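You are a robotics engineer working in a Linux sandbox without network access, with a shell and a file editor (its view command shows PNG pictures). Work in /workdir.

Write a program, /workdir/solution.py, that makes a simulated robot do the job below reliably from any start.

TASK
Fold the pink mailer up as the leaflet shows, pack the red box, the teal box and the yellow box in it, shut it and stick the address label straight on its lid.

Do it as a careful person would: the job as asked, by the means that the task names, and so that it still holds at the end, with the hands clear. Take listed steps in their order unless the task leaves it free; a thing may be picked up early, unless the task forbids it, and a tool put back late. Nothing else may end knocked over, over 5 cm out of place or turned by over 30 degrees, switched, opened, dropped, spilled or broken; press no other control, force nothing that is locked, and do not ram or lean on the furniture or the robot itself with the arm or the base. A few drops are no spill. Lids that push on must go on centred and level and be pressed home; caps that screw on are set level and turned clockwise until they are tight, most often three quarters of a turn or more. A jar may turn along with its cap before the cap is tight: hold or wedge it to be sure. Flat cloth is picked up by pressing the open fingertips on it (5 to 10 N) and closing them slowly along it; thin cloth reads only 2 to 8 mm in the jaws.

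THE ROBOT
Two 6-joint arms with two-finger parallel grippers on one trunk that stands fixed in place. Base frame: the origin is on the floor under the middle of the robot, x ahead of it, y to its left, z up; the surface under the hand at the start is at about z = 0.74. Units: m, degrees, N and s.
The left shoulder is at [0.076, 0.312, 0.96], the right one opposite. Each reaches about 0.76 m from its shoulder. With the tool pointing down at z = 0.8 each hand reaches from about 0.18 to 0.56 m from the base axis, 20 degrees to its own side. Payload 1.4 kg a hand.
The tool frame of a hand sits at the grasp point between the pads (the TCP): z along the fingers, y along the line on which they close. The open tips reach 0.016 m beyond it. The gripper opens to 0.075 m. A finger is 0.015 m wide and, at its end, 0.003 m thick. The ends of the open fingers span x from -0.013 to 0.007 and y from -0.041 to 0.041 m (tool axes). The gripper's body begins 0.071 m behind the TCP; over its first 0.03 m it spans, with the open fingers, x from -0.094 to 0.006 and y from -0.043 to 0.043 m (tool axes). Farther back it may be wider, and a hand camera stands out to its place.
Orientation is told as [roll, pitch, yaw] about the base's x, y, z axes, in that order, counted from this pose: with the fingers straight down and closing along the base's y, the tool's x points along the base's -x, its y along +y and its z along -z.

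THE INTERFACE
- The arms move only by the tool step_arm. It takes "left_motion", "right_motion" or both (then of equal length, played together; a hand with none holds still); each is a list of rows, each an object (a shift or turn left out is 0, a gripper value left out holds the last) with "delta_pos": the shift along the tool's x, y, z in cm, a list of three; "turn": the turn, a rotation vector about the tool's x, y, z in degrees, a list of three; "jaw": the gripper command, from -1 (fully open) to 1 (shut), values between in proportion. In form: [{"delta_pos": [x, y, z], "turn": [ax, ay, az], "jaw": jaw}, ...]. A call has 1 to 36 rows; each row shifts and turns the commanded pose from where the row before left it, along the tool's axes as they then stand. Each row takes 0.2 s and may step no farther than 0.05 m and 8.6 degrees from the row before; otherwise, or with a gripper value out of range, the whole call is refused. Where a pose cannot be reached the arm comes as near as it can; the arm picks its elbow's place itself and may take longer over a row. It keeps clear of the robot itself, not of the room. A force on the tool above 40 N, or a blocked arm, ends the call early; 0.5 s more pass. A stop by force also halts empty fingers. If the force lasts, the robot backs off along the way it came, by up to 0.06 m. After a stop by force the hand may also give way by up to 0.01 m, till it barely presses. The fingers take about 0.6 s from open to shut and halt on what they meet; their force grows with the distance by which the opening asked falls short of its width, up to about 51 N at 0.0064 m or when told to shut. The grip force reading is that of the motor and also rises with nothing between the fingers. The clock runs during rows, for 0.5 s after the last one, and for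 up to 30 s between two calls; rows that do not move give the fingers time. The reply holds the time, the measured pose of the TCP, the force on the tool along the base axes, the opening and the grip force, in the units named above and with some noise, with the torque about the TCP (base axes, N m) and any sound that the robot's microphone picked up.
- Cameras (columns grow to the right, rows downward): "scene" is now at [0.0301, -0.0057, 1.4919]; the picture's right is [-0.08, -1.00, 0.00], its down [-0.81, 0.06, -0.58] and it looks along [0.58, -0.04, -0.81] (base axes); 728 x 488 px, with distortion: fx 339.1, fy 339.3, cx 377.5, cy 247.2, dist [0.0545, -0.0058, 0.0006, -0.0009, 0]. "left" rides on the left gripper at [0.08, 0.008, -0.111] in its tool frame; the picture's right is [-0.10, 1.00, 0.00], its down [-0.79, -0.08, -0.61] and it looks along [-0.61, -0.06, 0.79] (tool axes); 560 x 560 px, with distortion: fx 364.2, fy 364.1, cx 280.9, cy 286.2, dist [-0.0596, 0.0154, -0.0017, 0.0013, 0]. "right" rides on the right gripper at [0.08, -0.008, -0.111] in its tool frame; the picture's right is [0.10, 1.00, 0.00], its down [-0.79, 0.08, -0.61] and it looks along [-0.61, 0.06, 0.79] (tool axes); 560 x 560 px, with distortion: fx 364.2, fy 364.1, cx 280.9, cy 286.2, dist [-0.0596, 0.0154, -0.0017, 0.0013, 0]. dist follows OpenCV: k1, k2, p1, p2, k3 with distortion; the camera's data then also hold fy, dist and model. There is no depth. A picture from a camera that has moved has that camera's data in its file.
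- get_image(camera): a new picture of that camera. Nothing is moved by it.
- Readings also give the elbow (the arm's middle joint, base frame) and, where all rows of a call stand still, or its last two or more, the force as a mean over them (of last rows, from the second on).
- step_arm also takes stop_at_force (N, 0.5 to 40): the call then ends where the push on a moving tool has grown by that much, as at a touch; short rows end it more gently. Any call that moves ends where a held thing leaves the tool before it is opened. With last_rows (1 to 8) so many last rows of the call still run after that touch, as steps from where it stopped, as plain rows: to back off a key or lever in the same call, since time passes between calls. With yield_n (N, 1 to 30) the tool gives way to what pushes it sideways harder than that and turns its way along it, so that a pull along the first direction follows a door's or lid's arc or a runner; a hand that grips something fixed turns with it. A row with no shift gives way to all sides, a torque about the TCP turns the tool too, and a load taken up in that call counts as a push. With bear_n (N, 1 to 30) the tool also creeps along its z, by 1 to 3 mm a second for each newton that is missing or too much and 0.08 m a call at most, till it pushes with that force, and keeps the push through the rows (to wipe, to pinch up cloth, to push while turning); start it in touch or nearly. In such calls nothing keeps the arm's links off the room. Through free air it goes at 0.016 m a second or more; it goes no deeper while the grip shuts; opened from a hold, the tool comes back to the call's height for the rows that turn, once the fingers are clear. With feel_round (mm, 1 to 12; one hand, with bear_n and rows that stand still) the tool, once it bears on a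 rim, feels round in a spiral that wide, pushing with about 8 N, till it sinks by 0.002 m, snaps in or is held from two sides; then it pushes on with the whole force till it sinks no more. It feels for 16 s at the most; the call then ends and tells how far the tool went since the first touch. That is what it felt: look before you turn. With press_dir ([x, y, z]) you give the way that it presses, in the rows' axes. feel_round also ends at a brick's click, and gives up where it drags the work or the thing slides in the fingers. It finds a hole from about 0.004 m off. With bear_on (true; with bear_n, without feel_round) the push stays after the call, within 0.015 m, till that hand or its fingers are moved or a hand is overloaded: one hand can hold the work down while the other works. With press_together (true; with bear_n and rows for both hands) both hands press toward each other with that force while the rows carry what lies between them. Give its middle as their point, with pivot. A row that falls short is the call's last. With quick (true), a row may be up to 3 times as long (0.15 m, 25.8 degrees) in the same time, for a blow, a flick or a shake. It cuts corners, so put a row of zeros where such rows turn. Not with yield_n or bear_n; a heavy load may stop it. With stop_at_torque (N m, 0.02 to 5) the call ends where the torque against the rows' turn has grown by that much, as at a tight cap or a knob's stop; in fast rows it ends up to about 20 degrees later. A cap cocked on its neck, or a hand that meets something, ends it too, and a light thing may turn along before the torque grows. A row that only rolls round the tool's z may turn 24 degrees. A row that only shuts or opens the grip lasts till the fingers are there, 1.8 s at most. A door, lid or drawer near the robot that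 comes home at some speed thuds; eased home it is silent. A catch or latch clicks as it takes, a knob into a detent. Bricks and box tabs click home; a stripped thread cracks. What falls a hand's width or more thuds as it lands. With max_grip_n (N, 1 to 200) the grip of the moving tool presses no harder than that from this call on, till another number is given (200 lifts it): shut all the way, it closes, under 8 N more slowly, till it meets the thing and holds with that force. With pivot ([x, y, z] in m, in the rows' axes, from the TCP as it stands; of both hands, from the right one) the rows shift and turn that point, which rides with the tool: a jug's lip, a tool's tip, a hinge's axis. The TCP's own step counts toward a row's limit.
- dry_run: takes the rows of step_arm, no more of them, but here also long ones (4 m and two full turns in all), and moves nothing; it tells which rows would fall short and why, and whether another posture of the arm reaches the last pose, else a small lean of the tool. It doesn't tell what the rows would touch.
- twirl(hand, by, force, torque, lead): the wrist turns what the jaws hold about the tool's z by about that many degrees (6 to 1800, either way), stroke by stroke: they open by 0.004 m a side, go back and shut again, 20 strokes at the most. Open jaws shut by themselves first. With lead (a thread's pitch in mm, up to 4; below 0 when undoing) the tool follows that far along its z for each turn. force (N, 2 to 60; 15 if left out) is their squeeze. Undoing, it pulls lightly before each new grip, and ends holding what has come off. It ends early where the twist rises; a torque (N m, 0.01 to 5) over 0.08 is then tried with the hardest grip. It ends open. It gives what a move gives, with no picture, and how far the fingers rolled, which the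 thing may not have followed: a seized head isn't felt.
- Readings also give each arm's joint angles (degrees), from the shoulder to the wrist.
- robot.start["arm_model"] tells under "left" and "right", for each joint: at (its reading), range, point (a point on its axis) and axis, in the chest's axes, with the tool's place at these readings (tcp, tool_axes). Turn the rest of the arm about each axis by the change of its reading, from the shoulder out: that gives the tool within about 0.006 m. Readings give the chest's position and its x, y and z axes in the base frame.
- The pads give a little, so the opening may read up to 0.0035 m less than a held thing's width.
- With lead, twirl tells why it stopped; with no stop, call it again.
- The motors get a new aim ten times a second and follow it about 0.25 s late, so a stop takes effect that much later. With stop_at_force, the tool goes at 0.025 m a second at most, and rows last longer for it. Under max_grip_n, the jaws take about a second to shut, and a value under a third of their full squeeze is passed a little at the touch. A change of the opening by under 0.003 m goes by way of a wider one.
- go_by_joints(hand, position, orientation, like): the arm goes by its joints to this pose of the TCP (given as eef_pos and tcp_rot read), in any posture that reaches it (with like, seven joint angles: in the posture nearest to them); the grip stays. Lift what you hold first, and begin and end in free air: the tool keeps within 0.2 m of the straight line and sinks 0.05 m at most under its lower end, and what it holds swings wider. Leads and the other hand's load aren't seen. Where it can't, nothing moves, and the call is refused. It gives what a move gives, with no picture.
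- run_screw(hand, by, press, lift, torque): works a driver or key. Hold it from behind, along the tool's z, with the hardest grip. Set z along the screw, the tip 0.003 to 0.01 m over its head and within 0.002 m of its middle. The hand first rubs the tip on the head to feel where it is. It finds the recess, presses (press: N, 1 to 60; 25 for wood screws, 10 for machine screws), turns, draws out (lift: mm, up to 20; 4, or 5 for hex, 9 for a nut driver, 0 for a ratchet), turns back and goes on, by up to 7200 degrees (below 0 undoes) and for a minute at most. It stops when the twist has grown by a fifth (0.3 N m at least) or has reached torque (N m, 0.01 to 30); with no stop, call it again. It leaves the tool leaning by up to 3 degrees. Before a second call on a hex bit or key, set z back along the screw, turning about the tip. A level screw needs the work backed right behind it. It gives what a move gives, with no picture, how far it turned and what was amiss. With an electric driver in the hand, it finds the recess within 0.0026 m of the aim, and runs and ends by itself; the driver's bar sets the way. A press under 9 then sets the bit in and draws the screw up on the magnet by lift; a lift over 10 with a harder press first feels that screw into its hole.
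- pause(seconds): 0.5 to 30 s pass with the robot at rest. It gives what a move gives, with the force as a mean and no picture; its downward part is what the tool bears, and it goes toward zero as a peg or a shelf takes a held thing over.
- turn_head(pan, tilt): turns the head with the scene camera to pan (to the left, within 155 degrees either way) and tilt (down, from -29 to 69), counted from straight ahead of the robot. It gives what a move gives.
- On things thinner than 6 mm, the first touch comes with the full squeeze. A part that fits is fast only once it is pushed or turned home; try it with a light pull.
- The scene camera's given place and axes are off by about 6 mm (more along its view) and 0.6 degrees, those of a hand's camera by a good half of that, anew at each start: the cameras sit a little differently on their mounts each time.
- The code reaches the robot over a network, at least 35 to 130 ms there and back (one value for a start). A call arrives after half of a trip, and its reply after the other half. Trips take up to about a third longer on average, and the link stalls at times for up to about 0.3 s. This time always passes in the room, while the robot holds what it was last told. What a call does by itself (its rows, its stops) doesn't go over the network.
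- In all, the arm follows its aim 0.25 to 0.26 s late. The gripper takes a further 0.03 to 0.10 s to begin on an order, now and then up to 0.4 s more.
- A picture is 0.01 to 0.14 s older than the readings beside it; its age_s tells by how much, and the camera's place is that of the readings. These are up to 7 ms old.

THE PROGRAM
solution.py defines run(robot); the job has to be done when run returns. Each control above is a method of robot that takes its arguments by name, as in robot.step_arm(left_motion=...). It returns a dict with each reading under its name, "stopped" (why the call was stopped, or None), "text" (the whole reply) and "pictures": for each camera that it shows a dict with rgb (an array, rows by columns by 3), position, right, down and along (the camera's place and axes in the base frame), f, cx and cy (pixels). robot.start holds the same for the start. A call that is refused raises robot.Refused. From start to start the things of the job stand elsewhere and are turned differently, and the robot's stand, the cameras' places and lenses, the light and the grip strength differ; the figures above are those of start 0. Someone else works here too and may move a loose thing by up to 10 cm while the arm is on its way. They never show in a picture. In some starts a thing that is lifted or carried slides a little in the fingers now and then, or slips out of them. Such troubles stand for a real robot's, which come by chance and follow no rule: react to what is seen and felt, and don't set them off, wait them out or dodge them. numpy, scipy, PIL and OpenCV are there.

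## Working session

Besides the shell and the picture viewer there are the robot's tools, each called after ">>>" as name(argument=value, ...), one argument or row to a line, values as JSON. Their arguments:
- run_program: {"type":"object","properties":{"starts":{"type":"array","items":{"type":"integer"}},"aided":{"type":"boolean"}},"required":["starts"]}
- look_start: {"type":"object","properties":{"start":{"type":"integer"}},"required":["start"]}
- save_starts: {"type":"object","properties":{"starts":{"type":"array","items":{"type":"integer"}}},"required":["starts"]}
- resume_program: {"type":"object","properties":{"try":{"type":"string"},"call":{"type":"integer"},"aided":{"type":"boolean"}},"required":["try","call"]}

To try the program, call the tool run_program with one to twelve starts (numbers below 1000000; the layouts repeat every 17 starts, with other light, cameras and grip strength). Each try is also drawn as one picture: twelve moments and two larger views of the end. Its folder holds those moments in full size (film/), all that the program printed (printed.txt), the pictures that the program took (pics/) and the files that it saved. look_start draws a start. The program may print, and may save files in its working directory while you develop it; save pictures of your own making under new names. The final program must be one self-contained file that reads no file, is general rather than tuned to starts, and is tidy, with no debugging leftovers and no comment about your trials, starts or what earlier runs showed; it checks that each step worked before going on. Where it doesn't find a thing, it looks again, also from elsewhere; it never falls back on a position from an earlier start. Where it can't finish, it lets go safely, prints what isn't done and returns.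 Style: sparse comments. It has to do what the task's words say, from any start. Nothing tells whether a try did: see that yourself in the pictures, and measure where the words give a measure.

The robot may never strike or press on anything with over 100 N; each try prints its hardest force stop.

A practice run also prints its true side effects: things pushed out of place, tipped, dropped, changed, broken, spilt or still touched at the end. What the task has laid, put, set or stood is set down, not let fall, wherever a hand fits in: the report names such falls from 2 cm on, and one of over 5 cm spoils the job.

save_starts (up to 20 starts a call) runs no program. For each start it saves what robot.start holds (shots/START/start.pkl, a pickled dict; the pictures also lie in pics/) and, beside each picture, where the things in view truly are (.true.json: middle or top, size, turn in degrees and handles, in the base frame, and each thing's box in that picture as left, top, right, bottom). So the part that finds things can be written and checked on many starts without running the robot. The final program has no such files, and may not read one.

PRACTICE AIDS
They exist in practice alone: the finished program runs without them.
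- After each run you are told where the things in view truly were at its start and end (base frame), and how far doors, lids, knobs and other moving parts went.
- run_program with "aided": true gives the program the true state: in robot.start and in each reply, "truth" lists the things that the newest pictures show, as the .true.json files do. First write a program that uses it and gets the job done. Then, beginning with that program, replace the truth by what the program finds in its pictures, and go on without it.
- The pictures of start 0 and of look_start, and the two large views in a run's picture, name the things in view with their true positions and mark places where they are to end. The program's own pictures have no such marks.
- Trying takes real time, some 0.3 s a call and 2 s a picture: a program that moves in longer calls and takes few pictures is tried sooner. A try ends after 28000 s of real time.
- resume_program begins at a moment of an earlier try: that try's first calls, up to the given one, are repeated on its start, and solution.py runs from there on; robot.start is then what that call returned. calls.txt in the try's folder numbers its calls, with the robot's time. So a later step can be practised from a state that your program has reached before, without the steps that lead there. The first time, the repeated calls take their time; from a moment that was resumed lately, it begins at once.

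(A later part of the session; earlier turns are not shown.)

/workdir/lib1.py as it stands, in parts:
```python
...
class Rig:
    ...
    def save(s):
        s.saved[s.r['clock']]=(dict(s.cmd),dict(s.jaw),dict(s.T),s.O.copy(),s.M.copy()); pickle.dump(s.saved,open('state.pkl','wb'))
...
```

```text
truly, at the start (base frame, m): pink mailer middle [0.427, -0.176, 0.741], turned -110.0 degrees; red box middle [0.524, 0.158, 0.759], turned -91.0 degrees; pink mailer inside top [0.431, -0.178, 0.742], turned -110.0 degrees; teal box middle [0.439, 0.16, 0.76], turned -91.0 degrees; yellow box middle [0.354, 0.161, 0.759], turned -91.0 degrees; address label middle [0.467, -0.48, 0.815], turned -98.0 degrees; pink mailer right front ear middle [0.308, -0.253, 0.741], turned to -0.0 degrees (shut 90.0, open 0.0); pink mailer front wall middle [0.345, -0.147, 0.741], turned to 0.0 degrees (shut 90.0, open 0.0); pink mailer right outer wall middle [0.385, -0.291, 0.741], turned to -0.0 degrees (shut 90.0, open 0.0); pink mailer right wall top middle [0.374, -0.322, 0.741], turned to 0.0 degrees (shut 90.0, open 0.0); pink mailer right inner wall middle [0.362, -0.353, 0.741], turned to 0.0 degrees (shut 90.0, open 0.0); pink mailer right back ear middle [0.468, -0.312, 0.741], turned to 0.0 degrees (shut 90.0, open 0.0); pink mailer back wall middle [0.509, -0.206, 0.741], turned to -0.0 degrees (shut 90.0, open 0.0); pink mailer left front ear middle [0.385, -0.041, 0.741], turned to -0.0 degrees (shut 90.0, open 0.0); pink mailer left outer wall middle [0.469, -0.062, 0.741], turned to -0.0 degrees (shut 90.0, open 0.0); pink mailer left wall top middle [0.48, -0.03, 0.741], turned to 0.0 degrees (shut 90.0, open 0.0)
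truly, at the end (base frame, m): pink mailer middle [0.364, -0.038, 0.741], turned -11.0 degrees; address label middle [0.467, -0.48, 0.815], turned -98.0 degrees; purple gift board middle [0.439, 0.16, 0.745], turned -91.0 degrees; label feeder middle [0.51, -0.486, 0.777], turned -98.0 degrees; pink mailer left wall top middle [0.277, -0.021, 0.803], turned to 87.4 degrees (shut 90.0, open 0.0); pink mailer back wall middle [0.374, 0.018, 0.772], turned to 89.9 degrees (shut 90.0, open 0.0); pink mailer left lid wing middle [0.283, -0.025, 0.787], turned to 90.1 degrees (shut 90.0, open 0.0); pink mailer left outer wall middle [0.275, -0.021, 0.772], turned to 89.6 degrees (shut 90.0, open 0.0); pink mailer left inner wall middle [0.28, -0.022, 0.773], turned to 91.9 degrees (shut 90.0, open 0.0); yellow polishing cloth middle [0.59, 0.377, 0.757], its own corners [[0.492, 0.399, 0.741], [0.532, 0.38, 0.742], [0.667, 0.332, 0.741], [0.653, 0.462, 0.741]], 27% lying open; pink mailer lid middle [0.364, -0.036, 0.81], turned to 82.8 degrees (shut 90.0, open 0.0)
truly, parts that move: pink mailer right front ear turns from 90 (shut) to 0 (open) degrees: -0 at the start, -16.1 to 172 on the way, 89.5 at the end; pink mailer front wall turns from 90 (shut) to 0 (open) degrees: 0 at the start, 0 to 146 on the way, 90.6 at the end; pink mailer right outer wall turns from 90 (shut) to 0 (open) degrees: -0 at the start, -0 to 90.5 on the way, 89.6 at the end; pink mailer right wall top turns from 90 (shut) to 0 (open) degrees: 0 at the start, -0.2 to 103.8 on the way, 88.6 at the end; pink mailer right inner wall turns from 90 (shut) to 0 (open) degrees: 0 at the start, 0 to 94.6 on the way, 90.8 at the end; pink mailer right back ear turns from 90 (shut) to 0 (open) degrees: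 0 at the start, -37.5 to 171.9 on the way, 89.5 at the end; pink mailer back wall turns from 90 (shut) to 0 (open) degrees: -0 at the start, -0.1 to 165.2 on the way, 89.9 at the end; pink mailer left front ear turns from 90 (shut) to 0 (open) degrees: -0 at the start, -16.1 to 172 on the way, 89.5 at the end
Stopped, as the lid does not go right down. Not done: shut the lid, stick the label on

start 125: the program ran to its end; ended at 1011 s after 634 calls; force stops 0; side effects: none; picture: runs/104_start125/film.png
truly, at the start (base frame, m): pink mailer middle [0.328, -0.182, 0.741], turned -99.0 degrees; red box middle [0.485, 0.149, 0.759], turned 88.0 degrees; pink mailer inside top [0.332, -0.182, 0.742], turned -99.0 degrees; teal box middle [0.57, 0.146, 0.76], turned 88.0 degrees; yellow box middle [0.655, 0.144, 0.759], turned 88.0 degrees; address label middle [0.383, -0.497, 0.815], turned -77.0 degrees; pink mailer back wall middle [0.414, -0.195, 0.741], turned to -0.0 degrees (shut 90.0, open 0.0); pink mailer right outer wall middle [0.309, -0.302, 0.741], turned to -0.0 degrees (shut 90.0, open 0.0); pink mailer front wall middle [0.242, -0.168, 0.741], turned to 0.0 degrees (shut 90.0, open 0.0); pink mailer right back ear middle [0.395, -0.307, 0.741], turned to 0.0 degrees (shut 90.0, open 0.0); pink mailer right wall top middle [0.304, -0.335, 0.741], turned to 0.0 degrees (shut 90.0, open 0.0); pink mailer right front ear middle [0.226, -0.28, 0.741], turned to -0.0 degrees (shut 90.0, open 0.0); pink mailer left outer wall middle [0.347, -0.061, 0.741], turned to -0.0 degrees (shut 90.0, open 0.0); pink mailer right inner wall middle [0.299, -0.368, 0.741], turned to 0.0 degrees (shut 90.0, open 0.0); pink mailer left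 back ear middle [0.43, -0.083, 0.741], turned to 0.0 degrees (shut 90.0, open 0.0); pink mailer lid middle [0.499, -0.209, 0.741], turned to -0.0 degrees (shut 90.0, open 0.0)
truly, at the end (base frame, m): address label middle [0.358, -0.036, 0.802], turned -7.0 degrees; label feeder middle [0.425, -0.488, 0.777], turned -77.0 degrees; yellow polishing cloth middle [0.54, 0.377, 0.757], its own corners [[0.442, 0.399, 0.741], [0.482, 0.38, 0.742], [0.617, 0.332, 0.741], [0.603, 0.462, 0.741]], 27% lying open; pink mailer back wall middle [0.34, 0.022, 0.772], turned to 91.2 degrees (shut 90.0, open 0.0); pink mailer left wall top middle [0.244, -0.019, 0.803], turned to 89.9 degrees (shut 90.0, open 0.0); pink mailer left lid wing middle [0.25, -0.021, 0.778], turned to 90.2 degrees (shut 90.0, open 0.0); pink mailer left outer wall middle [0.241, -0.019, 0.772], turned to 89.6 degrees (shut 90.0, open 0.0); pink mailer lid middle [0.331, -0.032, 0.801], turned to 90.9 degrees (shut 90.0, open 0.0)
truly, parts that move: pink mailer back wall turns from 90 (shut) to 0 (open) degrees: -0 at the start, -0.2 to 162.4 on the way, 91.2 at the end; pink mailer right outer wall turns from 90 (shut) to 0 (open) degrees: -0 at the start, -0 to 90.4 on the way, 89.6 at the end; pink mailer front wall turns from 90 (shut) to 0 (open) degrees: 0 at the start, 0 to 144.4 on the way, 89.2 at the end; pink mailer right back ear turns from 90 (shut) to 0 (open) degrees: 0 at the start, -36.4 to 172 on the way, 89.5 at the end; pink mailer right wall top turns from 90 (shut) to 0 (open) degrees: 0 at the start, 0 to 103.7 on the way, 87.7 at the end; pink mailer right front ear turns from 90 (shut) to 0 (open) degrees: -0 at the start, -12.2 to 172 on the way, 89.5 at the end; pink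 mailer left outer wall turns from 90 (shut) to 0 (open) degrees: -0 at the start, -0.6 to 90.4 on the way, 89.6 at the end; pink mailer right inner wall turns from 90 (shut) to 0 (open) degrees: 0 at the start, 0 to 96.6 on the way, 91.7 at the end
The mailer is folded, packed, shut and labelled.

start 127: the program ran to its end; ended at 927 s after 620 calls; force stops 0; side effects: none; picture: runs/104_start127/film.png
truly, at the start (base frame, m): pink mailer middle [0.443, -0.156, 0.741], turned -62.0 degrees; red box middle [0.575, 0.201, 0.759], turned -78.0 degrees; pink mailer inside top [0.447, -0.155, 0.742], turned -62.0 degrees; teal box middle [0.492, 0.183, 0.76], turned -78.0 degrees; yellow box middle [0.408, 0.166, 0.759], turned -78.0 degrees; address label middle [0.518, -0.495, 0.815], turned -97.0 degrees; pink mailer front wall middle [0.367, -0.197, 0.741], turned to 0.0 degrees (shut 90.0, open 0.0); pink mailer left front ear middle [0.315, -0.097, 0.741], turned to -0.0 degrees (shut 90.0, open 0.0); pink mailer left inner wall middle [0.354, 0.009, 0.741], turned to 0.0 degrees (shut 90.0, open 0.0); pink mailer right front ear middle [0.422, -0.297, 0.741], turned to -0.0 degrees (shut 90.0, open 0.0); pink mailer left wall top middle [0.37, -0.02, 0.741], turned to 0.0 degrees (shut 90.0, open 0.0); pink mailer left outer wall middle [0.386, -0.049, 0.741], turned to -0.0 degrees (shut 90.0, open 0.0); pink mailer right outer wall middle [0.501, -0.264, 0.741], turned to -0.0 degrees (shut 90.0, open 0.0); purple gift board middle [0.492, 0.183, 0.745], turned -78.0 degrees; pink mailer right wall top middle [0.517, -0.293, 0.741], turned to 0.0 degrees (shut 90.0, open 0.0); pink mailer back wall middle [0.52, -0.115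, 0.741], turned to -0.0 degrees (shut 90.0, open 0.0)
truly, at the end (base frame, m): address label middle [0.416, -0.04, 0.802], turned -9.0 degrees; purple gift board middle [0.492, 0.183, 0.745], turned -78.0 degrees; pink mailer left wall top middle [0.306, -0.021, 0.803], turned to 88.5 degrees (shut 90.0, open 0.0); label feeder middle [0.56, -0.501, 0.777], turned -97.0 degrees; pink mailer back wall middle [0.403, 0.018, 0.772], turned to 91.2 degrees (shut 90.0, open 0.0); pink mailer left outer wall middle [0.304, -0.021, 0.772], turned to 89.6 degrees (shut 90.0, open 0.0); pink mailer left lid wing middle [0.312, -0.023, 0.778], turned to 90.3 degrees (shut 90.0, open 0.0); pink mailer lid middle [0.393, -0.036, 0.801], turned to 90.9 degrees (shut 90.0, open 0.0)
truly, parts that move: pink mailer front wall turns from 90 (shut) to 0 (open) degrees: 0 at the start, 0 to 142.6 on the way, 89 at the end; pink mailer left front ear turns from 90 (shut) to 0 (open) degrees: -0 at the start, -8.2 to 172 on the way, 89.5 at the end; pink mailer left inner wall turns from 90 (shut) to 0 (open) degrees: 0 at the start, 0 to 109.3 on the way, 90.8 at the end; pink mailer right front ear turns from 90 (shut) to 0 (open) degrees: -0 at the start, -8.2 to 172 on the way, 89.5 at the end; pink mailer left wall top turns from 90 (shut) to 0 (open) degrees: 0 at the start, -0.1 to 101.9 on the way, 88.5 at the end; pink mailer left outer wall turns from 90 (shut) to 0 (open) degrees: -0 at the start, -0.1 to 90.5 on the way, 89.6 at the end; pink mailer right outer wall turns from 90 (shut) to 0 (open) degrees: -0 at the start, -0.3 to 90.4 on the way, 89.6 at the end; pink mailer right wall top turns from 90 (shut) to 0 (open) degrees: 0 at the start, -0.2 to 103.8 on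 the way, 89.4 at the end
The mailer is folded, packed, shut and labelled.

start 128: the program ran to its end; ended at 883 s after 582 calls; force stops 0; side effects: none; picture: runs/104_start128/film.png
truly, at the start (base frame, m): pink mailer middle [0.345, -0.153, 0.741], turned -106.0 degrees; red box middle [0.289, 0.187, 0.759], turned 160.0 degrees; pink mailer inside top [0.349, -0.154, 0.742], turned -106.0 degrees; teal box middle [0.318, 0.267, 0.76], turned 160.0 degrees; yellow box middle [0.347, 0.347, 0.759], turned 160.0 degrees; address label middle [0.392, -0.471, 0.815], turned -122.0 degrees; pink mailer back wall middle [0.429, -0.178, 0.741], turned to -0.0 degrees (shut 90.0, open 0.0); pink mailer front wall middle [0.262, -0.129, 0.741], turned to 0.0 degrees (shut 90.0, open 0.0); pink mailer right outer wall middle [0.311, -0.27, 0.741], turned to -0.0 degrees (shut 90.0, open 0.0); pink mailer left inner wall middle [0.398, 0.027, 0.741], turned to 0.0 degrees (shut 90.0, open 0.0); pink mailer right back ear middle [0.395, -0.286, 0.741], turned to 0.0 degrees (shut 90.0, open 0.0); pink mailer left outer wall middle [0.38, -0.036, 0.741], turned to -0.0 degrees (shut 90.0, open 0.0); pink mailer left front ear middle [0.295, -0.021, 0.741], turned to -0.0 degrees (shut 90.0, open 0.0); pink mailer left back ear middle [0.459, -0.069, 0.741], turned to 0.0 degrees (shut 90.0, open 0.0); pink mailer left wall top middle [0.389, -0.004, 0.741], turned to 0.0 degrees (shut 90.0, open 0.0); purple gift board middle [0.318, 0.267, 0.745], turned 160.0 degrees
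truly, at the end (base frame, m): address label middle [0.358, -0.033, 0.802], turned -10.0 degrees; purple gift board middle [0.318, 0.267, 0.745], turned 160.0 degrees; label feeder middle [0.429, -0.494, 0.777], turned -122.0 degrees; pink mailer left wall top middle [0.252, -0.008, 0.803], turned to 88.5 degrees (shut 90.0, open 0.0); pink mailer back wall middle [0.35, 0.029, 0.772], turned to 91.2 degrees (shut 90.0, open 0.0); yellow polishing cloth middle [0.54, 0.377, 0.757], its own corners [[0.442, 0.399, 0.741], [0.482, 0.38, 0.742], [0.617, 0.332, 0.741], [0.603, 0.462, 0.741]], 27% lying open; pink mailer left lid wing middle [0.258, -0.01, 0.778], turned to 90.5 degrees (shut 90.0, open 0.0); pink mailer left outer wall middle [0.25, -0.008, 0.772], turned to 89.6 degrees (shut 90.0, open 0.0); pink mailer lid middle [0.339, -0.026, 0.801], turned to 90.9 degrees (shut 90.0, open 0.0)
truly, parts that move: pink mailer back wall turns from 90 (shut) to 0 (open) degrees: -0 at the start, -0.1 to 163.1 on the way, 91.2 at the end; pink mailer front wall turns from 90 (shut) to 0 (open) degrees: 0 at the start, 0 to 144.7 on the way, 89.2 at the end; pink mailer right outer wall turns from 90 (shut) to 0 (open) degrees: -0 at the start, -0 to 90.5 on the way, 89.6 at the end; pink mailer left inner wall turns from 90 (shut) to 0 (open) degrees: 0 at the start, 0 to 107.7 on the way, 90.8 at the end; pink mailer right back ear turns from 90 (shut) to 0 (open) degrees: 0 at the start, -38.7 to 172 on the way, 89.5 at the end; pink mailer left outer wall turns from 90 (shut) to 0 (open) degrees: -0 at the start, -0.1 to 90.4 on the way, 89.6 at the end; pink mailer left front ear turns from 90 (shut) to 0 (open) degrees: -0 at the start, -11.5 to 172 on the way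, 89.5 at the end; pink mailer left back ear turns from 90 (shut) to 0 (open) degrees: 0 at the start, -66.6 to 172 on the way, 89.5 at the end
The mailer is folded, packed, shut and labelled.

start 130: the program ran to its end; ended at 913 s after 599 calls; force stops 0; side effects: none; picture: runs/104_start130/film.png
truly, at the start (base frame, m): pink mailer middle [0.423, 0.003, 0.741], turned -123.0 degrees; red box middle [0.363, 0.278, 0.759], turned 95.0 degrees; pink mailer inside top [0.426, 0.001, 0.742], turned -123.0 degrees; teal box middle [0.447, 0.285, 0.76], turned 95.0 degrees; yellow box middle [0.532, 0.292, 0.759], turned 95.0 degrees; address label middle [0.436, -0.399, 0.815], turned -88.0 degrees; pink mailer left front ear middle [0.414, 0.144, 0.741], turned to -0.0 degrees (shut 90.0, open 0.0); purple gift board middle [0.447, 0.285, 0.745], turned 95.0 degrees; pink mailer front wall middle [0.351, 0.051, 0.741], turned to 0.0 degrees (shut 90.0, open 0.0); label feeder middle [0.479, -0.398, 0.777], turned -88.0 degrees; pink mailer left outer wall middle [0.49, 0.105, 0.741], turned to -0.0 degrees (shut 90.0, open 0.0); pink mailer left wall top middle [0.508, 0.132, 0.741], turned to 0.0 degrees (shut 90.0, open 0.0); pink mailer left inner wall middle [0.527, 0.16, 0.741], turned to 0.0 degrees (shut 90.0, open 0.0); pink mailer right front ear middle [0.289, -0.045, 0.741], turned to -0.0 degrees (shut 90.0, open 0.0); pink mailer left back ear middle [0.557, 0.05, 0.741], turned to 0.0 degrees (shut 90.0, open 0.0); pink mailer right inner wall middle [0.319, -0.154, 0.741], turned to 0.0 degrees (shut 90.0, open 0.0)
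truly, at the end (base frame, m): address label middle [0.39, -0.027, 0.802], turned -10.0 degrees; purple gift board middle [0.447, 0.285, 0.745], turned 95.0 degrees; label feeder middle [0.479, -0.397, 0.777], turned -88.0 degrees; pink mailer left wall top middle [0.279, -0.004, 0.803], turned to 87.9 degrees (shut 90.0, open 0.0); pink mailer back wall middle [0.376, 0.034, 0.772], turned to 91.2 degrees (shut 90.0, open 0.0); pink mailer left lid wing middle [0.285, -0.006, 0.778], turned to 91.1 degrees (shut 90.0, open 0.0); pink mailer left outer wall middle [0.277, -0.004, 0.772], turned to 89.6 degrees (shut 90.0, open 0.0); pink mailer lid middle [0.366, -0.02, 0.801], turned to 90.9 degrees (shut 90.0, open 0.0); yellow polishing cloth middle [0.59, 0.477, 0.757], its own corners [[0.492, 0.499, 0.741], [0.532, 0.48, 0.742], [0.667, 0.432, 0.741], [0.653, 0.562, 0.741]], 27% lying open
truly, parts that move: pink mailer left front ear turns from 90 (shut) to 0 (open) degrees: -0 at the start, -28.9 to 172 on the way, 89.5 at the end; pink mailer front wall turns from 90 (shut) to 0 (open) degrees: 0 at the start, 0 to 151.3 on the way, 89.1 at the end; pink mailer left outer wall turns from 90 (shut) to 0 (open) degrees: -0 at the start, -0 to 90.4 on the way, 89.6 at the end; pink mailer left wall top turns from 90 (shut) to 0 (open) degrees: 0 at the start, -0.2 to 103.8 on the way, 87.9 at the end; pink mailer left inner wall turns from 90 (shut) to 0 (open) degrees: 0 at the start, 0 to 94.8 on the way, 91.5 at the end; pink mailer right front ear turns from 90 (shut) to 0 (open) degrees: -0 at the start, -28.9 to 172 on the way, 89.5 at the end; pink mailer left back ear turns from 90 (shut) to 0 (open) degrees: 0 at the start, -77.7 to 172 on the way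, 89.5 at the end; pink mailer right inner wall turns from 90 (shut) to 0 (open) degrees: 0 at the start, 0 to 95.7 on the way, 90.8 at the end
The mailer is folded, packed, shut and labelled.

start 131: the program ran to its end; ended at 937 s after 567 calls; force stops 0; side effects: none; picture: runs/104_start131/film.png
truly, at the start (base frame, m): pink mailer middle [0.298, -0.154, 0.741], turned -75.0 degrees; red box middle [0.44, 0.131, 0.759], turned -105.0 degrees; pink mailer inside top [0.301, -0.153, 0.742], turned -75.0 degrees; teal box middle [0.358, 0.154, 0.76], turned -105.0 degrees; yellow box middle [0.276, 0.177, 0.759], turned -105.0 degrees; address label middle [0.309, -0.462, 0.815], turned -119.0 degrees; pink mailer right outer wall middle [0.33, -0.272, 0.741], turned to -0.0 degrees (shut 90.0, open 0.0); pink mailer right back ear middle [0.41, -0.241, 0.741], turned to 0.0 degrees (shut 90.0, open 0.0); pink mailer right wall top middle [0.339, -0.304, 0.741], turned to 0.0 degrees (shut 90.0, open 0.0); pink mailer back wall middle [0.381, -0.131, 0.741], turned to -0.0 degrees (shut 90.0, open 0.0); pink mailer right front ear middle [0.245, -0.286, 0.741], turned to -0.0 degrees (shut 90.0, open 0.0); pink mailer right inner wall middle [0.348, -0.336, 0.741], turned to 0.0 degrees (shut 90.0, open 0.0); pink mailer front wall middle [0.214, -0.177, 0.741], turned to 0.0 degrees (shut 90.0, open 0.0); pink mailer right lid wing middle [0.494, -0.21, 0.741], turned to 0.0 degrees (shut 90.0, open 0.0); pink mailer lid middle [0.464, -0.108, 0.741], turned to -0.0 degrees (shut 90.0, open 0.0); pink mailer left outer wall middle [0.265, -0.037, 0.741], turned to -0.0 degrees (shut 90.0, open 0.0)
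truly, at the end (base frame, m): pink mailer middle [0.314, -0.111, 0.741], turned -11.0 degrees; address label middle [0.309, -0.462, 0.815], turned -119.0 degrees; label feeder middle [0.347, -0.483, 0.777], turned -119.0 degrees; purple gift board middle [0.358, 0.154, 0.745], turned -105.0 degrees; yellow polishing cloth middle [0.49, 0.377, 0.757], its own corners [[0.392, 0.399, 0.741], [0.432, 0.38, 0.742], [0.567, 0.332, 0.741], [0.553, 0.462, 0.741]], 27% lying open; pink mailer tuck flap middle [0.304, -0.163, 0.789], turned to 96.2 degrees (shut 90.0, open 0.0); teal display cloth middle [0.505, -0.685, 0.766], its own corners [[0.503, -0.673, 0.741], [0.583, -0.716, 0.741], [0.519, -0.709, 0.793], [0.398, -0.626, 0.741]], 19% lying open; pink mailer lid middle [0.315, -0.109, 0.81], turned to 82.9 degrees (shut 90.0, open 0.0); pink mailer left wall top middle [0.227, -0.094, 0.803], turned to 87.3 degrees (shut 90.0, open 0.0); pink mailer left lid wing middle [0.233, -0.098, 0.787], turned to 89.9 degrees (shut 90.0, open 0.0); pink mailer left inner wall middle [0.23, -0.095, 0.773], turned to 92.1 degrees (shut 90.0, open 0.0); pink mailer left outer wall middle [0.225, -0.094, 0.772], turned to 89.6 degrees (shut 90.0, open 0.0); pink mailer back wall middle [0.325, -0.056, 0.772], turned to 89.9 degrees (shut 90.0, open 0.0); pink mailer right wall top middle [0.402, -0.128, 0.803], turned to 88.1 degrees (shut 90.0, open 0.0)
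truly, parts that move: pink mailer right outer wall turns from 90 (shut) to 0 (open) degrees: -0 at the start, -0 to 90.4 on the way, 89.6 at the end; pink mailer right back ear turns from 90 (shut) to 0 (open) degrees: 0 at the start, -34.9 to 172 on the way, 89.5 at the end; pink mailer right wall top turns from 90 (shut) to 0 (open) degrees: 0 at the start, 0 to 102.9 on the way, 88.1 at the end; pink mailer back wall turns from 90 (shut) to 0 (open) degrees: -0 at the start, -0.1 to 165.1 on the way, 89.9 at the end; pink mailer right front ear turns from 90 (shut) to 0 (open) degrees: -0 at the start, -16.3 to 172 on the way, 89.5 at the end; pink mailer right inner wall turns from 90 (shut) to 0 (open) degrees: 0 at the start, -0.1 to 105.8 on the way, 91.2 at the end; pink mailer front wall turns from 90 (shut) to 0 (open) degrees: 0 at the start, 0 to 146.2 on the way, 91 at the end; pink mailer right lid wing turns from 90 (shut) to 0 (open) degrees: 0 at the start, 0 to 172 on the way, 89.1 at the end
Stopped, as the lid does not go right down. Not done: shut the lid, stick the label on

start 132: the program ran to its end; ended at 1015 s after 603 calls; force stops 1, the hardest at 40 N; side effects: none; picture: runs/104_start132/film.png
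truly, at the start (base frame, m): pink mailer middle [0.332, -0.24, 0.741], turned -53.0 degrees; red box middle [0.301, 0.133, 0.759], turned 100.0 degrees; pink mailer inside top [0.335, -0.238, 0.742], turned -53.0 degrees; teal box middle [0.385, 0.148, 0.76], turned 100.0 degrees; yellow box middle [0.468, 0.164, 0.759], turned 100.0 degrees; address label middle [0.384, -0.503, 0.815], turned -126.0 degrees; pink mailer front wall middle [0.262, -0.292, 0.741], turned to 0.0 degrees (shut 90.0, open 0.0); pink mailer right front ear middle [0.331, -0.382, 0.741], turned to -0.0 degrees (shut 90.0, open 0.0); pink mailer left front ear middle [0.196, -0.201, 0.741], turned to -0.0 degrees (shut 90.0, open 0.0); pink mailer right outer wall middle [0.405, -0.338, 0.741], turned to -0.0 degrees (shut 90.0, open 0.0); pink mailer left outer wall middle [0.259, -0.142, 0.741], turned to -0.0 degrees (shut 90.0, open 0.0); purple gift board middle [0.385, 0.148, 0.745], turned 100.0 degrees; pink mailer left inner wall middle [0.219, -0.089, 0.741], turned to 0.0 degrees (shut 90.0, open 0.0); pink mailer back wall middle [0.401, -0.188, 0.741], turned to -0.0 degrees (shut 90.0, open 0.0); pink mailer left back ear middle [0.332, -0.098, 0.741], turned to 0.0 degrees (shut 90.0, open 0.0); pink mailer left lid wing middle [0.408, -0.051, 0.741], turned to 0.0 degrees (shut 90.0, open 0.0)
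truly, at the end (base frame, m): pink mailer middle [0.362, -0.055, 0.741], turned -20.0 degrees; address label middle [0.291, -0.541, 0.74], turned 75.0 degrees; label feeder middle [0.419, -0.528, 0.777], turned -126.0 degrees; purple gift board middle [0.384, 0.148, 0.745], turned 100.0 degrees; yellow polishing cloth middle [0.54, 0.327, 0.757], its own corners [[0.442, 0.349, 0.741], [0.482, 0.33, 0.742], [0.617, 0.282, 0.741], [0.603, 0.412, 0.741]], 27% lying open; pink mailer left wall top middle [0.279, -0.024, 0.803], turned to 89.3 degrees (shut 90.0, open 0.0); pink mailer left outer wall middle [0.277, -0.023, 0.772], turned to 89.6 degrees (shut 90.0, open 0.0); pink mailer left lid wing middle [0.285, -0.027, 0.778], turned to 91.4 degrees (shut 90.0, open 0.0); pink mailer left inner wall middle [0.281, -0.025, 0.773], turned to 90.0 degrees (shut 90.0, open 0.0); pink mailer back wall middle [0.381, -0.003, 0.772], turned to 90.8 degrees (shut 90.0, open 0.0); pink mailer front wall middle [0.342, -0.108, 0.772], turned to 89.6 degrees (shut 90.0, open 0.0); pink mailer tuck flap middle [0.343, -0.106, 0.771], turned to 88.2 degrees (shut 90.0, open 0.0)
truly, parts that move: pink mailer front wall turns from 90 (shut) to 0 (open) degrees: 0 at the start, 0 to 143.7 on the way, 89.6 at the end; pink mailer right front ear turns from 90 (shut) to 0 (open) degrees: -0 at the start, -10.7 to 172 on the way, 89.5 at the end; pink mailer left front ear turns from 90 (shut) to 0 (open) degrees: -0 at the start, -10.7 to 172 on the way, 89.5 at the end; pink mailer right outer wall turns from 90 (shut) to 0 (open) degrees: -0 at the start, -0.1 to 90.4 on the way, 89.6 at the end; pink mailer left outer wall turns from 90 (shut) to 0 (open) degrees: -0 at the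 start, -0.1 to 90.5 on the way, 89.6 at the end; pink mailer left inner wall turns from 90 (shut) to 0 (open) degrees: 0 at the start, 0 to 107.4 on the way, 90 at the end; pink mailer back wall turns from 90 (shut) to 0 (open) degrees: -0 at the start, -0.2 to 168 on the way, 90.8 at the end; pink mailer left back ear turns from 90 (shut) to 0 (open) degrees: 0 at the start, -81.8 to 172 on the way, 89.5 at the end
Trouble at "stick the label on": the label is not in the hand
Trouble at "stick the label on": the label was not found
Trouble at "stick the label on": the label was not found
Trouble at "stick the label on": the label was not found
Trouble at "stick the label on": the label was not found
Trouble at "stick the label on": the label was not found
Trouble at "stick the label on": the label was not found
Stopped, as it failed again and again. Not done: stick the label on

start 134: the program ran to its end; ended at 932 s after 592 calls; force stops 0; side effects: none; picture: runs/104_start134/film.png
truly, at the start (base frame, m): pink mailer middle [0.394, -0.113, 0.741], turned -92.0 degrees; red box middle [0.677, 0.189, 0.759], turned -104.0 degrees; pink mailer inside top [0.398, -0.113, 0.742], turned -92.0 degrees; teal box middle [0.595, 0.209, 0.76], turned -104.0 degrees; yellow box middle [0.512, 0.229, 0.759], turned -104.0 degrees; address label middle [0.43, -0.518, 0.815], turned -83.0 degrees; pink mailer right outer wall middle [0.39, -0.235, 0.741], turned to -0.0 degrees (shut 90.0, open 0.0); pink mailer right front ear middle [0.305, -0.223, 0.741], turned to -0.0 degrees (shut 90.0, open 0.0); pink mailer right wall top middle [0.388, -0.268, 0.741], turned to 0.0 degrees (shut 90.0, open 0.0); pink mailer front wall middle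 [0.308, -0.11, 0.741], turned to 0.0 degrees (shut 90.0, open 0.0); pink mailer right inner wall middle [0.387, -0.301, 0.741], turned to 0.0 degrees (shut 90.0, open 0.0); pink mailer right back ear middle [0.475, -0.23, 0.741], turned to 0.0 degrees (shut 90.0, open 0.0); pink mailer left inner wall middle [0.402, 0.075, 0.741], turned to 0.0 degrees (shut 90.0, open 0.0); pink mailer left front ear middle [0.314, 0.003, 0.741], turned to -0.0 degrees (shut 90.0, open 0.0); pink mailer back wall middle [0.481, -0.117, 0.741], turned to -0.0 degrees (shut 90.0, open 0.0); pink mailer left wall top middle [0.401, 0.042, 0.741], turned to 0.0 degrees (shut 90.0, open 0.0)
truly, at the end (base frame, m): address label middle [0.378, -0.041, 0.802], turned -10.0 degrees; label feeder middle [0.472, -0.513, 0.777], turned -83.0 degrees; pink mailer left wall top middle [0.268, -0.022, 0.803], turned to 87.3 degrees (shut 90.0, open 0.0); pink mailer back wall middle [0.365, 0.017, 0.772], turned to 91.2 degrees (shut 90.0, open 0.0); pink mailer left lid wing middle [0.274, -0.024, 0.778], turned to 89.8 degrees (shut 90.0, open 0.0); pink mailer left outer wall middle [0.266, -0.022, 0.772], turned to 89.6 degrees (shut 90.0, open 0.0); yellow polishing cloth middle [0.59, 0.377, 0.757], its own corners [[0.492, 0.399, 0.741], [0.532, 0.38, 0.742], [0.667, 0.332, 0.741], [0.653, 0.462, 0.741]], 27% lying open; pink mailer lid middle [0.355, -0.038, 0.801], turned to 90.9 degrees (shut 90.0, open 0.0); purple gift board middle [0.595, 0.208, 0.745], turned -104.0 degrees
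truly, parts that move: pink mailer right outer wall turns from 90 (shut) to 0 (open) degrees: -0 at the start, -0 to 90.5 on the way, 89.6 at the end; pink mailer right front ear turns from 90 (shut) to 0 (open) degrees: -0 at the start, -6.6 to 172 on the way, 89.5 at the end; pink mailer right wall top turns from 90 (shut) to 0 (open) degrees: 0 at the start, -0.2 to 103.7 on the way, 88.9 at the end; pink mailer front wall turns from 90 (shut) to 0 (open) degrees: 0 at the start, 0 to 141.3 on the way, 89.1 at the end; pink mailer right inner wall turns from 90 (shut) to 0 (open) degrees: 0 at the start, 0 to 97.4 on the way, 90.5 at the end; pink mailer right back ear turns from 90 (shut) to 0 (open) degrees: 0 at the start, -78.9 to 172 on the way, 89.5 at the end; pink mailer left inner wall turns from 90 (shut) to 0 (open) degrees: 0 at the start, 0 to 108.2 on the way, 92.1 at the end; pink mailer left front ear turns from 90 (shut) to 0 (open) degrees: -0 at the start, -6.6 to 172 on the way, 89.5 at the end
The mailer is folded, packed, shut and labelled.

start 135: the program ran to its end; ended at 956 s after 605 calls; force stops 0; side effects: none; picture: runs/104_start135/film.png
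truly, at the start (base frame, m): pink mailer middle [0.419, -0.205, 0.741], turned 12.0 degrees; red box middle [0.402, 0.182, 0.759], turned 94.0 degrees; pink mailer inside top [0.418, -0.201, 0.742], turned 12.0 degrees; teal box middle [0.487, 0.187, 0.76], turned 94.0 degrees; yellow box middle [0.572, 0.193, 0.759], turned 94.0 degrees; address label middle [0.387, -0.444, 0.815], turned -104.0 degrees; pink mailer tuck flap middle [0.365, 0.045, 0.741], turned to -0.0 degrees (shut 90.0, open 0.0); pink mailer left outer wall middle [0.3, -0.231, 0.741], turned to -0.0 degrees (shut 90.0, open 0.0); pink mailer lid middle [0.382, -0.036, 0.741], turned to 0.0 degrees (shut 90.0, open 0.0); pink mailer left wall top middle [0.267, -0.238, 0.741], turned to 0.0 degrees (shut 90.0, open 0.0); pink mailer left lid wing middle [0.279, -0.057, 0.741], turned to 0.0 degrees (shut 90.0, open 0.0); pink mailer left front ear middle [0.326, -0.312, 0.741], turned to -0.0 degrees (shut 90.0, open 0.0); pink mailer left back ear middle [0.29, -0.145, 0.741], turned to 0.0 degrees (shut 90.0, open 0.0); pink mailer left inner wall middle [0.235, -0.245, 0.741], turned to 0.0 degrees (shut 90.0, open 0.0); purple gift board middle [0.487, 0.187, 0.745], turned 94.0 degrees; pink mailer front wall middle [0.437, -0.29, 0.741], turned to 0.0 degrees (shut 90.0, open 0.0)
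truly, at the end (base frame, m): address label middle [0.389, -0.056, 0.802], turned -22.0 degrees; label feeder middle [0.428, -0.455, 0.777], turned -104.0 degrees; yellow polishing cloth middle [0.49, 0.377, 0.757], its own corners [[0.392, 0.399, 0.741], [0.432, 0.38, 0.742], [0.567, 0.332, 0.741], [0.553, 0.462, 0.741]], 27% lying open; purple gift board middle [0.487, 0.189, 0.745], turned 93.0 degrees; pink mailer left wall top middle [0.281, -0.014, 0.803], turned to 87.4 degrees (shut 90.0, open 0.0); pink mailer left outer wall middle [0.279, -0.013, 0.772], turned to 89.6 degrees (shut 90.0, open 0.0); pink mailer left lid wing middle [0.287, -0.017, 0.778], turned to 90.5 degrees (shut 90.0, open 0.0); pink mailer back wall middle [0.384, 0.004, 0.772], turned to 91.2 degrees (shut 90.0, open 0.0); teal display cloth middle [0.505, -0.685, 0.766], its own corners [[0.503, -0.673, 0.741], [0.583, -0.716, 0.741], [0.519, -0.709, 0.793], [0.398, -0.626, 0.741]], 19% lying open; pink mailer lid middle [0.363, -0.048, 0.801], turned to 90.9 degrees (shut 90.0, open 0.0)
truly, parts that move: pink mailer tuck flap turns from 90 (shut) to 0 (open) degrees: -0 at the start, -9.7 to 114.7 on the way, 88.7 at the end; pink mailer left outer wall turns from 90 (shut) to 0 (open) degrees: -0 at the start, -0 to 90.4 on the way, 89.6 at the end; pink mailer lid turns from 90 (shut) to 0 (open) degrees: 0 at the start, -19 to 91 on the way, 90.9 at the end; pink mailer left wall top turns from 90 (shut) to 0 (open) degrees: 0 at the start, 0 to 103.8 on the way, 87.4 at the end; pink mailer left lid wing turns from 90 (shut) to 0 (open) degrees: 0 at the start, 0 to 172.1 on the way, 90.5 at the end; pink mailer left front ear turns from 90 (shut) to 0 (open) degrees: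 -0 at the start, -18.4 to 172 on the way, 89.5 at the end; pink mailer left back ear turns from 90 (shut) to 0 (open) degrees: 0 at the start, -81.4 to 172 on the way, 89.5 at the end; pink mailer left inner wall turns from 90 (shut) to 0 (open) degrees: 0 at the start, 0 to 108.8 on the way, 91.9 at the end
The mailer is folded, packed, shut and labelled.
```

```bash
cd /workdir; grep -n "does not go right down" -B62 -A6 src/k_*.py | cut -d- -f2- | cut -c1-190; for s in 124 131 132; do ls runs/104_start$s/pics | grep png | tail -32 | tr '\n' ' '; echo; done; grep -n "" runs/104_start132/calls.txt | sed -n '505,560p' | cut -d: -f2 | tr '\n' ';'
```

```text
    slope = min(93, rig.mailer['back'] + rig.mailer['lid'])
    return side_job(rig, side, [at_lid(*p, slope) for p in WING[:2]] + [at_lid(*p) for p in WING[2:]])


def wing(rig, side):
    """Pushes a wing over and squeezes it flat on the lid, from where it springs back to a right angle."""
    work, hold = arrange(rig, wing_job(rig, side), wing_job(rig, -side))
    m, name = work.frame, SIDES[side] + 'wing'
    take(hold)
    m.reach(work.points[0])
    check(m)
    rig.expect({name: 85, 'lid': 92 - rig.mailer['back']}, {name: 45}, {name: 0})
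    m.go(work.points[1], speed=0.08, free=True)
    for p in pushing(work.points[2:], 0.7 + 0.4 * (rig.tries % 3)):
        m.go(p, speed=0.06, tag='wing')
    m.go((*at_lid(55, 60, 0, SHUT), FREE), speed=0.06, wait=3, tag='flat')
    doubled = m.arm.width > 0.003
    m.go(at_lid(55, 60, 30, 0.06), at_lid(120, 65, 35, 0.07), at_lid(175, 80, 35, 0.07), speed=0.06, tag='off')
    let_go(hold)
    overlook(rig)
    return doubled and rig.mailer[name] > 65


def on_lid(open_by, r, flap=0, d=0):
    """A point r mm along the lid and d mm on along its flap."""
    x, _, z = arc(r, open_by) + arc(d, open_by - flap)
    return 55 - x, 0, 63 + z


def fork(tilt, back=0, push=FREE):
    """One fingertip behind the back wall, the other above the lid, which is then about 12 degrees less open than the tilt."""
    x, _, z = arc(37.5, tilt)
    return 58 + back - x, 0, 45 + z, (-90, tilt, 0), OPEN, push


def cam(x, z, ahead=0, nod=40):
    """Both open fingers, the edges on their heel's side upright."""
    return x, 0, z, (0, 0, 0, nod), 0.07, (ahead, 0, 0)


LOWER = [(*on_lid(deg, r), (-90, lean, 0)) for deg, r, lean in (
    (97, 150, 50), (85, 150, 50), (71, 150, 48), (57, 140, 42), (45, 115, 35), (33, 95, 28), (20, 85, 20), (6, 85, 15))]
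CREASE = [cam(-125, 125), cam(-100, 100), cam(-98, 62), cam(-94, 43, 0.7), cam(-79, 30, 2), cam(-104, 27)]
EDGE = [(cam(x, z, ahead), tilt) for x, z, ahead, tilt in ((-128, 42, 0, 25), (-110, 42, 0.7, 27), (-98, 50, 2, 35), (-72, 63, 2.8, 46), (-50, 72, 3, 51))]
TUCKED, AJAR = {'lid': 90.5, 'flap': 88}, {'lid': 52, 'flap': 48}


def shut_job(rig):
    behind = (*on_lid(max(110, 198 - rig.mailer['back'] - rig.mailer['lid']), 150), LOWER[0][3], SHUT)
    return [ways(rig, [(0, 0, 0)], CREASE + [p for p, _ in EDGE])[::2], ways(rig, [(0, 0, 0)], [behind, *LOWER, fork(60, 20), fork(30)], alone=len(LOWER) + 1)]


def press_home(m):
    """Presses on the front of the lid, and feels whether it is level with the walls."""
    sight(m)
    m.go(cam(-60, 105), cam(-36, 90), free=True)
    for x, force in ((-36, 0), (-36, 3), (-36, 7), (-44, 12), (-30, 16), (-44, 16)):
        if force < 10 or m.tip()[2] > LID + 10:
            m.go((x, 0, LID + 4, None, None, (0, 0, -force)), speed=0.025, tag='tuck')
    level = m.tip()[2] < LID + 10
    m.go(cam(-36, LID + 8), cam(-70, 110), speed=0.08, free=True)
    if not level:
75:        raise Hopeless('the lid does not go right down')


def shut(rig):
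    if not covered(rig) and rig.tries < 2:
        arrange(rig, label_job(rig), shut_job(rig), least=5)
    work, hold = arrange(rig, shut_job(rig), label_job(rig))
421_left.png 425_scene.png 427_left.png 434_scene.png 435_scene.png 438_left.png 442_scene.png 444_left.png 451_scene.png 452_scene.png 455_left.png 459_scene.png 461_left.png 462_scene.png 469_scene.png 471_right.png 481_scene.png 483_right.png 487_left.png 498_scene.png 500_left.png 501_scene.png 505_right.png 516_scene.png 517_scene.png 519_left.png 530_scene.png 532_left.png 536_right.png 538_left.png 556_right.png 558_right.png 
457_scene.png 458_scene.png 461_left.png 465_scene.png 467_left.png 474_scene.png 475_scene.png 478_left.png 482_scene.png 484_left.png 485_scene.png 492_scene.png 494_right.png 503_scene.png 505_right.png 506_scene.png 510_left.png 521_scene.png 523_right.png 532_scene.png 534_left.png 535_scene.png 539_right.png 550_scene.png 551_scene.png 553_left.png 567_scene.png 569_left.png 573_right.png 575_left.png 594_right.png 596_right.png 
580_right.png 582_scene.png 583_scene.png 585_scene.png 588_right.png 590_right.png 592_right.png 594_scene.png 595_scene.png 597_scene.png 600_right.png 602_right.png 604_right.png 606_scene.png 607_scene.png 609_scene.png 612_right.png 614_right.png 616_right.png 618_scene.png 619_scene.png 621_scene.png 624_right.png 626_right.png 628_right.png 630_scene.png 631_scene.png 633_scene.png 636_right.png 638_right.png 640_right.png 642_scene.png 
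505 824.6 s get_image;506 827.4 s step_arm;507 827.5 s get_image;508 829.0 s step_arm;509 830.6 s step_arm;510 831.7 s step_arm;511 832.5 s step_arm;512 834.2 s step_arm;513 837.6 s step_arm;514 837.7 s get_image;515 838.0 s get_image;516 842.7 s step_arm;517 842.8 s get_image;518 846.5 s step_arm;519 848.0 s step_arm;520 849.0 s step_arm;521 850.4 s step_arm;522 852.6 s step_arm;523 853.5 s go_by_joints;524 853.6 s get_image;525 857.8 s step_arm;526 857.9 s get_image;527 859.2 s step_arm;528 859.3 s get_image;529 861.8 s step_arm;530 864.7 s step_arm;531 864.8 s get_image;532 865.1 s get_image;533 869.5 s turn_head;534 869.6 s get_image;535 871.0 s turn_head;536 875.4 s step_arm;537 875.5 s get_image;538 879.6 s step_arm;539 879.8 s get_image;540 884.7 s step_arm;541 884.8 s get_image;542 890.1 s step_arm;543 890.3 s get_image;544 890.5 s get_image;545 895.1 s turn_head;546 895.3 s get_image;547 896.7 s turn_head;548 901.1 s step_arm;549 901.2 s get_image;550 905.1 s step_arm;551 905.2 s get_image;552 909.9 s step_arm;553 910.0 s get_image;554 915.1 s step_arm;555 915.2 s get_image;556 915.5 s get_image;557 920.0 s turn_head;558 920.1 s get_image;559 921.5 s turn_head;560 925.9 s step_arm;
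```

View /workdir/runs/104_start124/film.png

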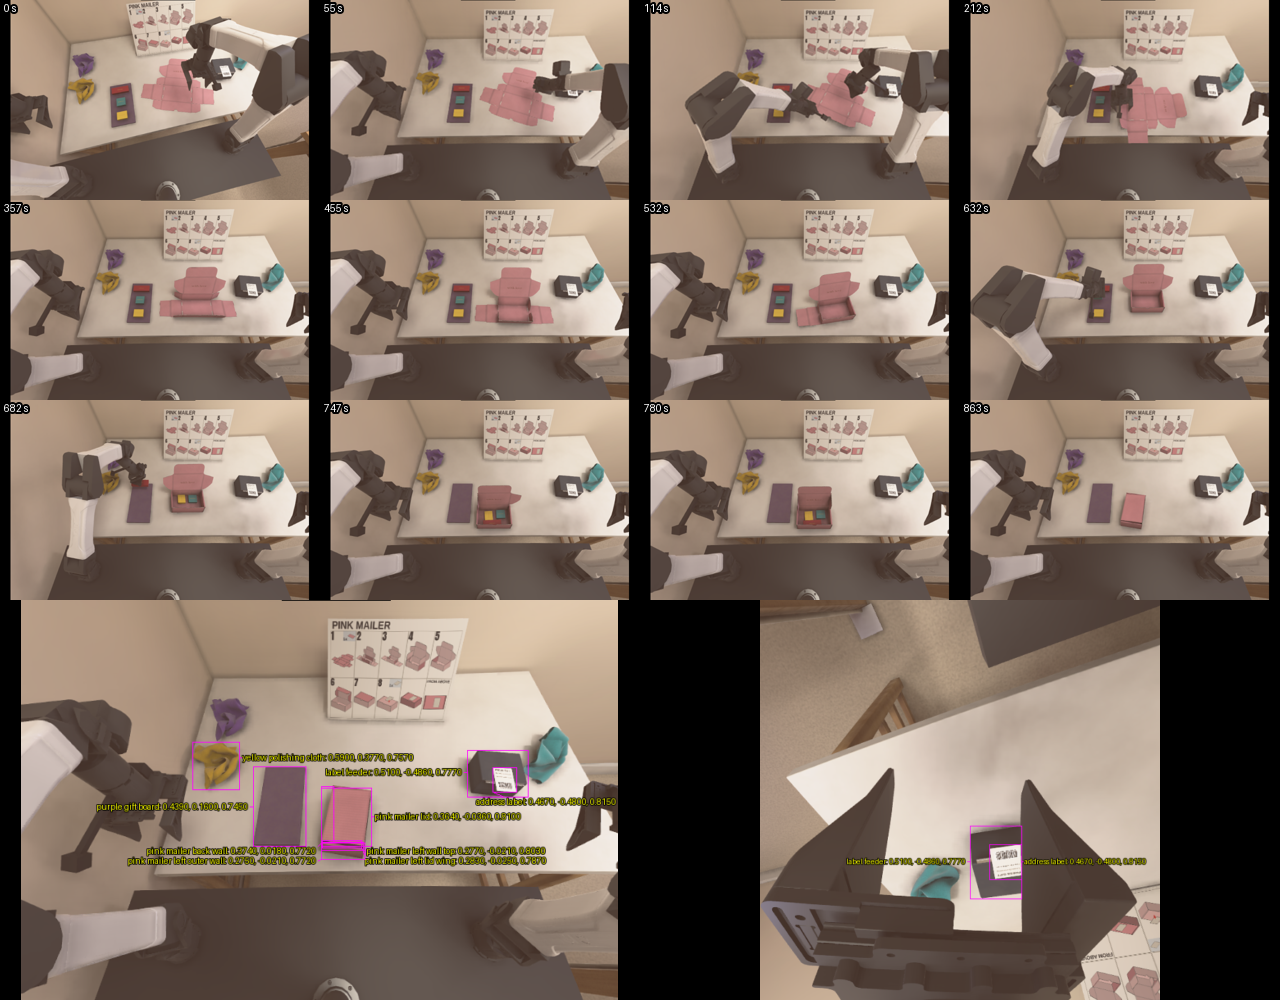

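View /workdir/runs/104_start132/film.png

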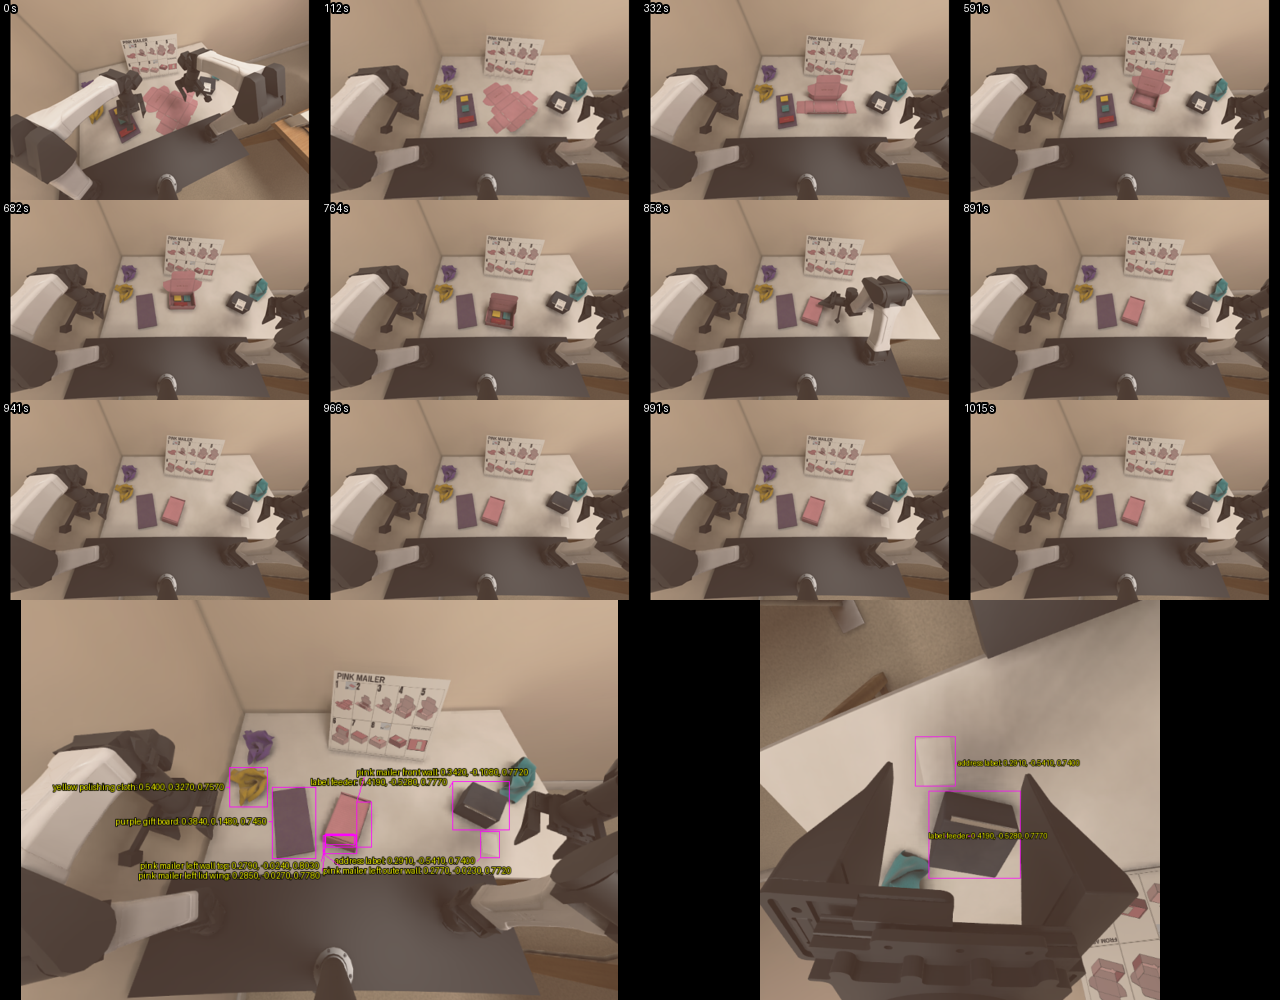

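```bash
cd /workdir; python3 - <<'E'
from PIL import Image
W=Image.new('RGB',(1680,1120))
for r,(s,names) in enumerate(((124,['500_left','505_right','519_left']),(131,['534_left','539_right','553_left']))):
    for c,n in enumerate(names): W.paste(Image.open(f'runs/104_start{s}/pics/{n}.png').convert('RGB'),(560*c,560*r))
W.save('/tmp/lid.png')
W=Image.new('RGB',(1600,800))
for c,(s,n) in enumerate(((124,'517_scene'),(131,'551_scene'))):
    im=Image.open(f'runs/104_start{s}/pics/{n}.png').convert('RGB').crop((300,190,500,390)).resize((800,800),Image.LANCZOS); W.paste(im,(800*c,0))
W.save('/tmp/lid2.png')
E
cmp solution.py old/final_104.py && echo same; grep -nE "open\(|pickle|truth|#dbg|note\(" solution.py | head
```

```text
same
```

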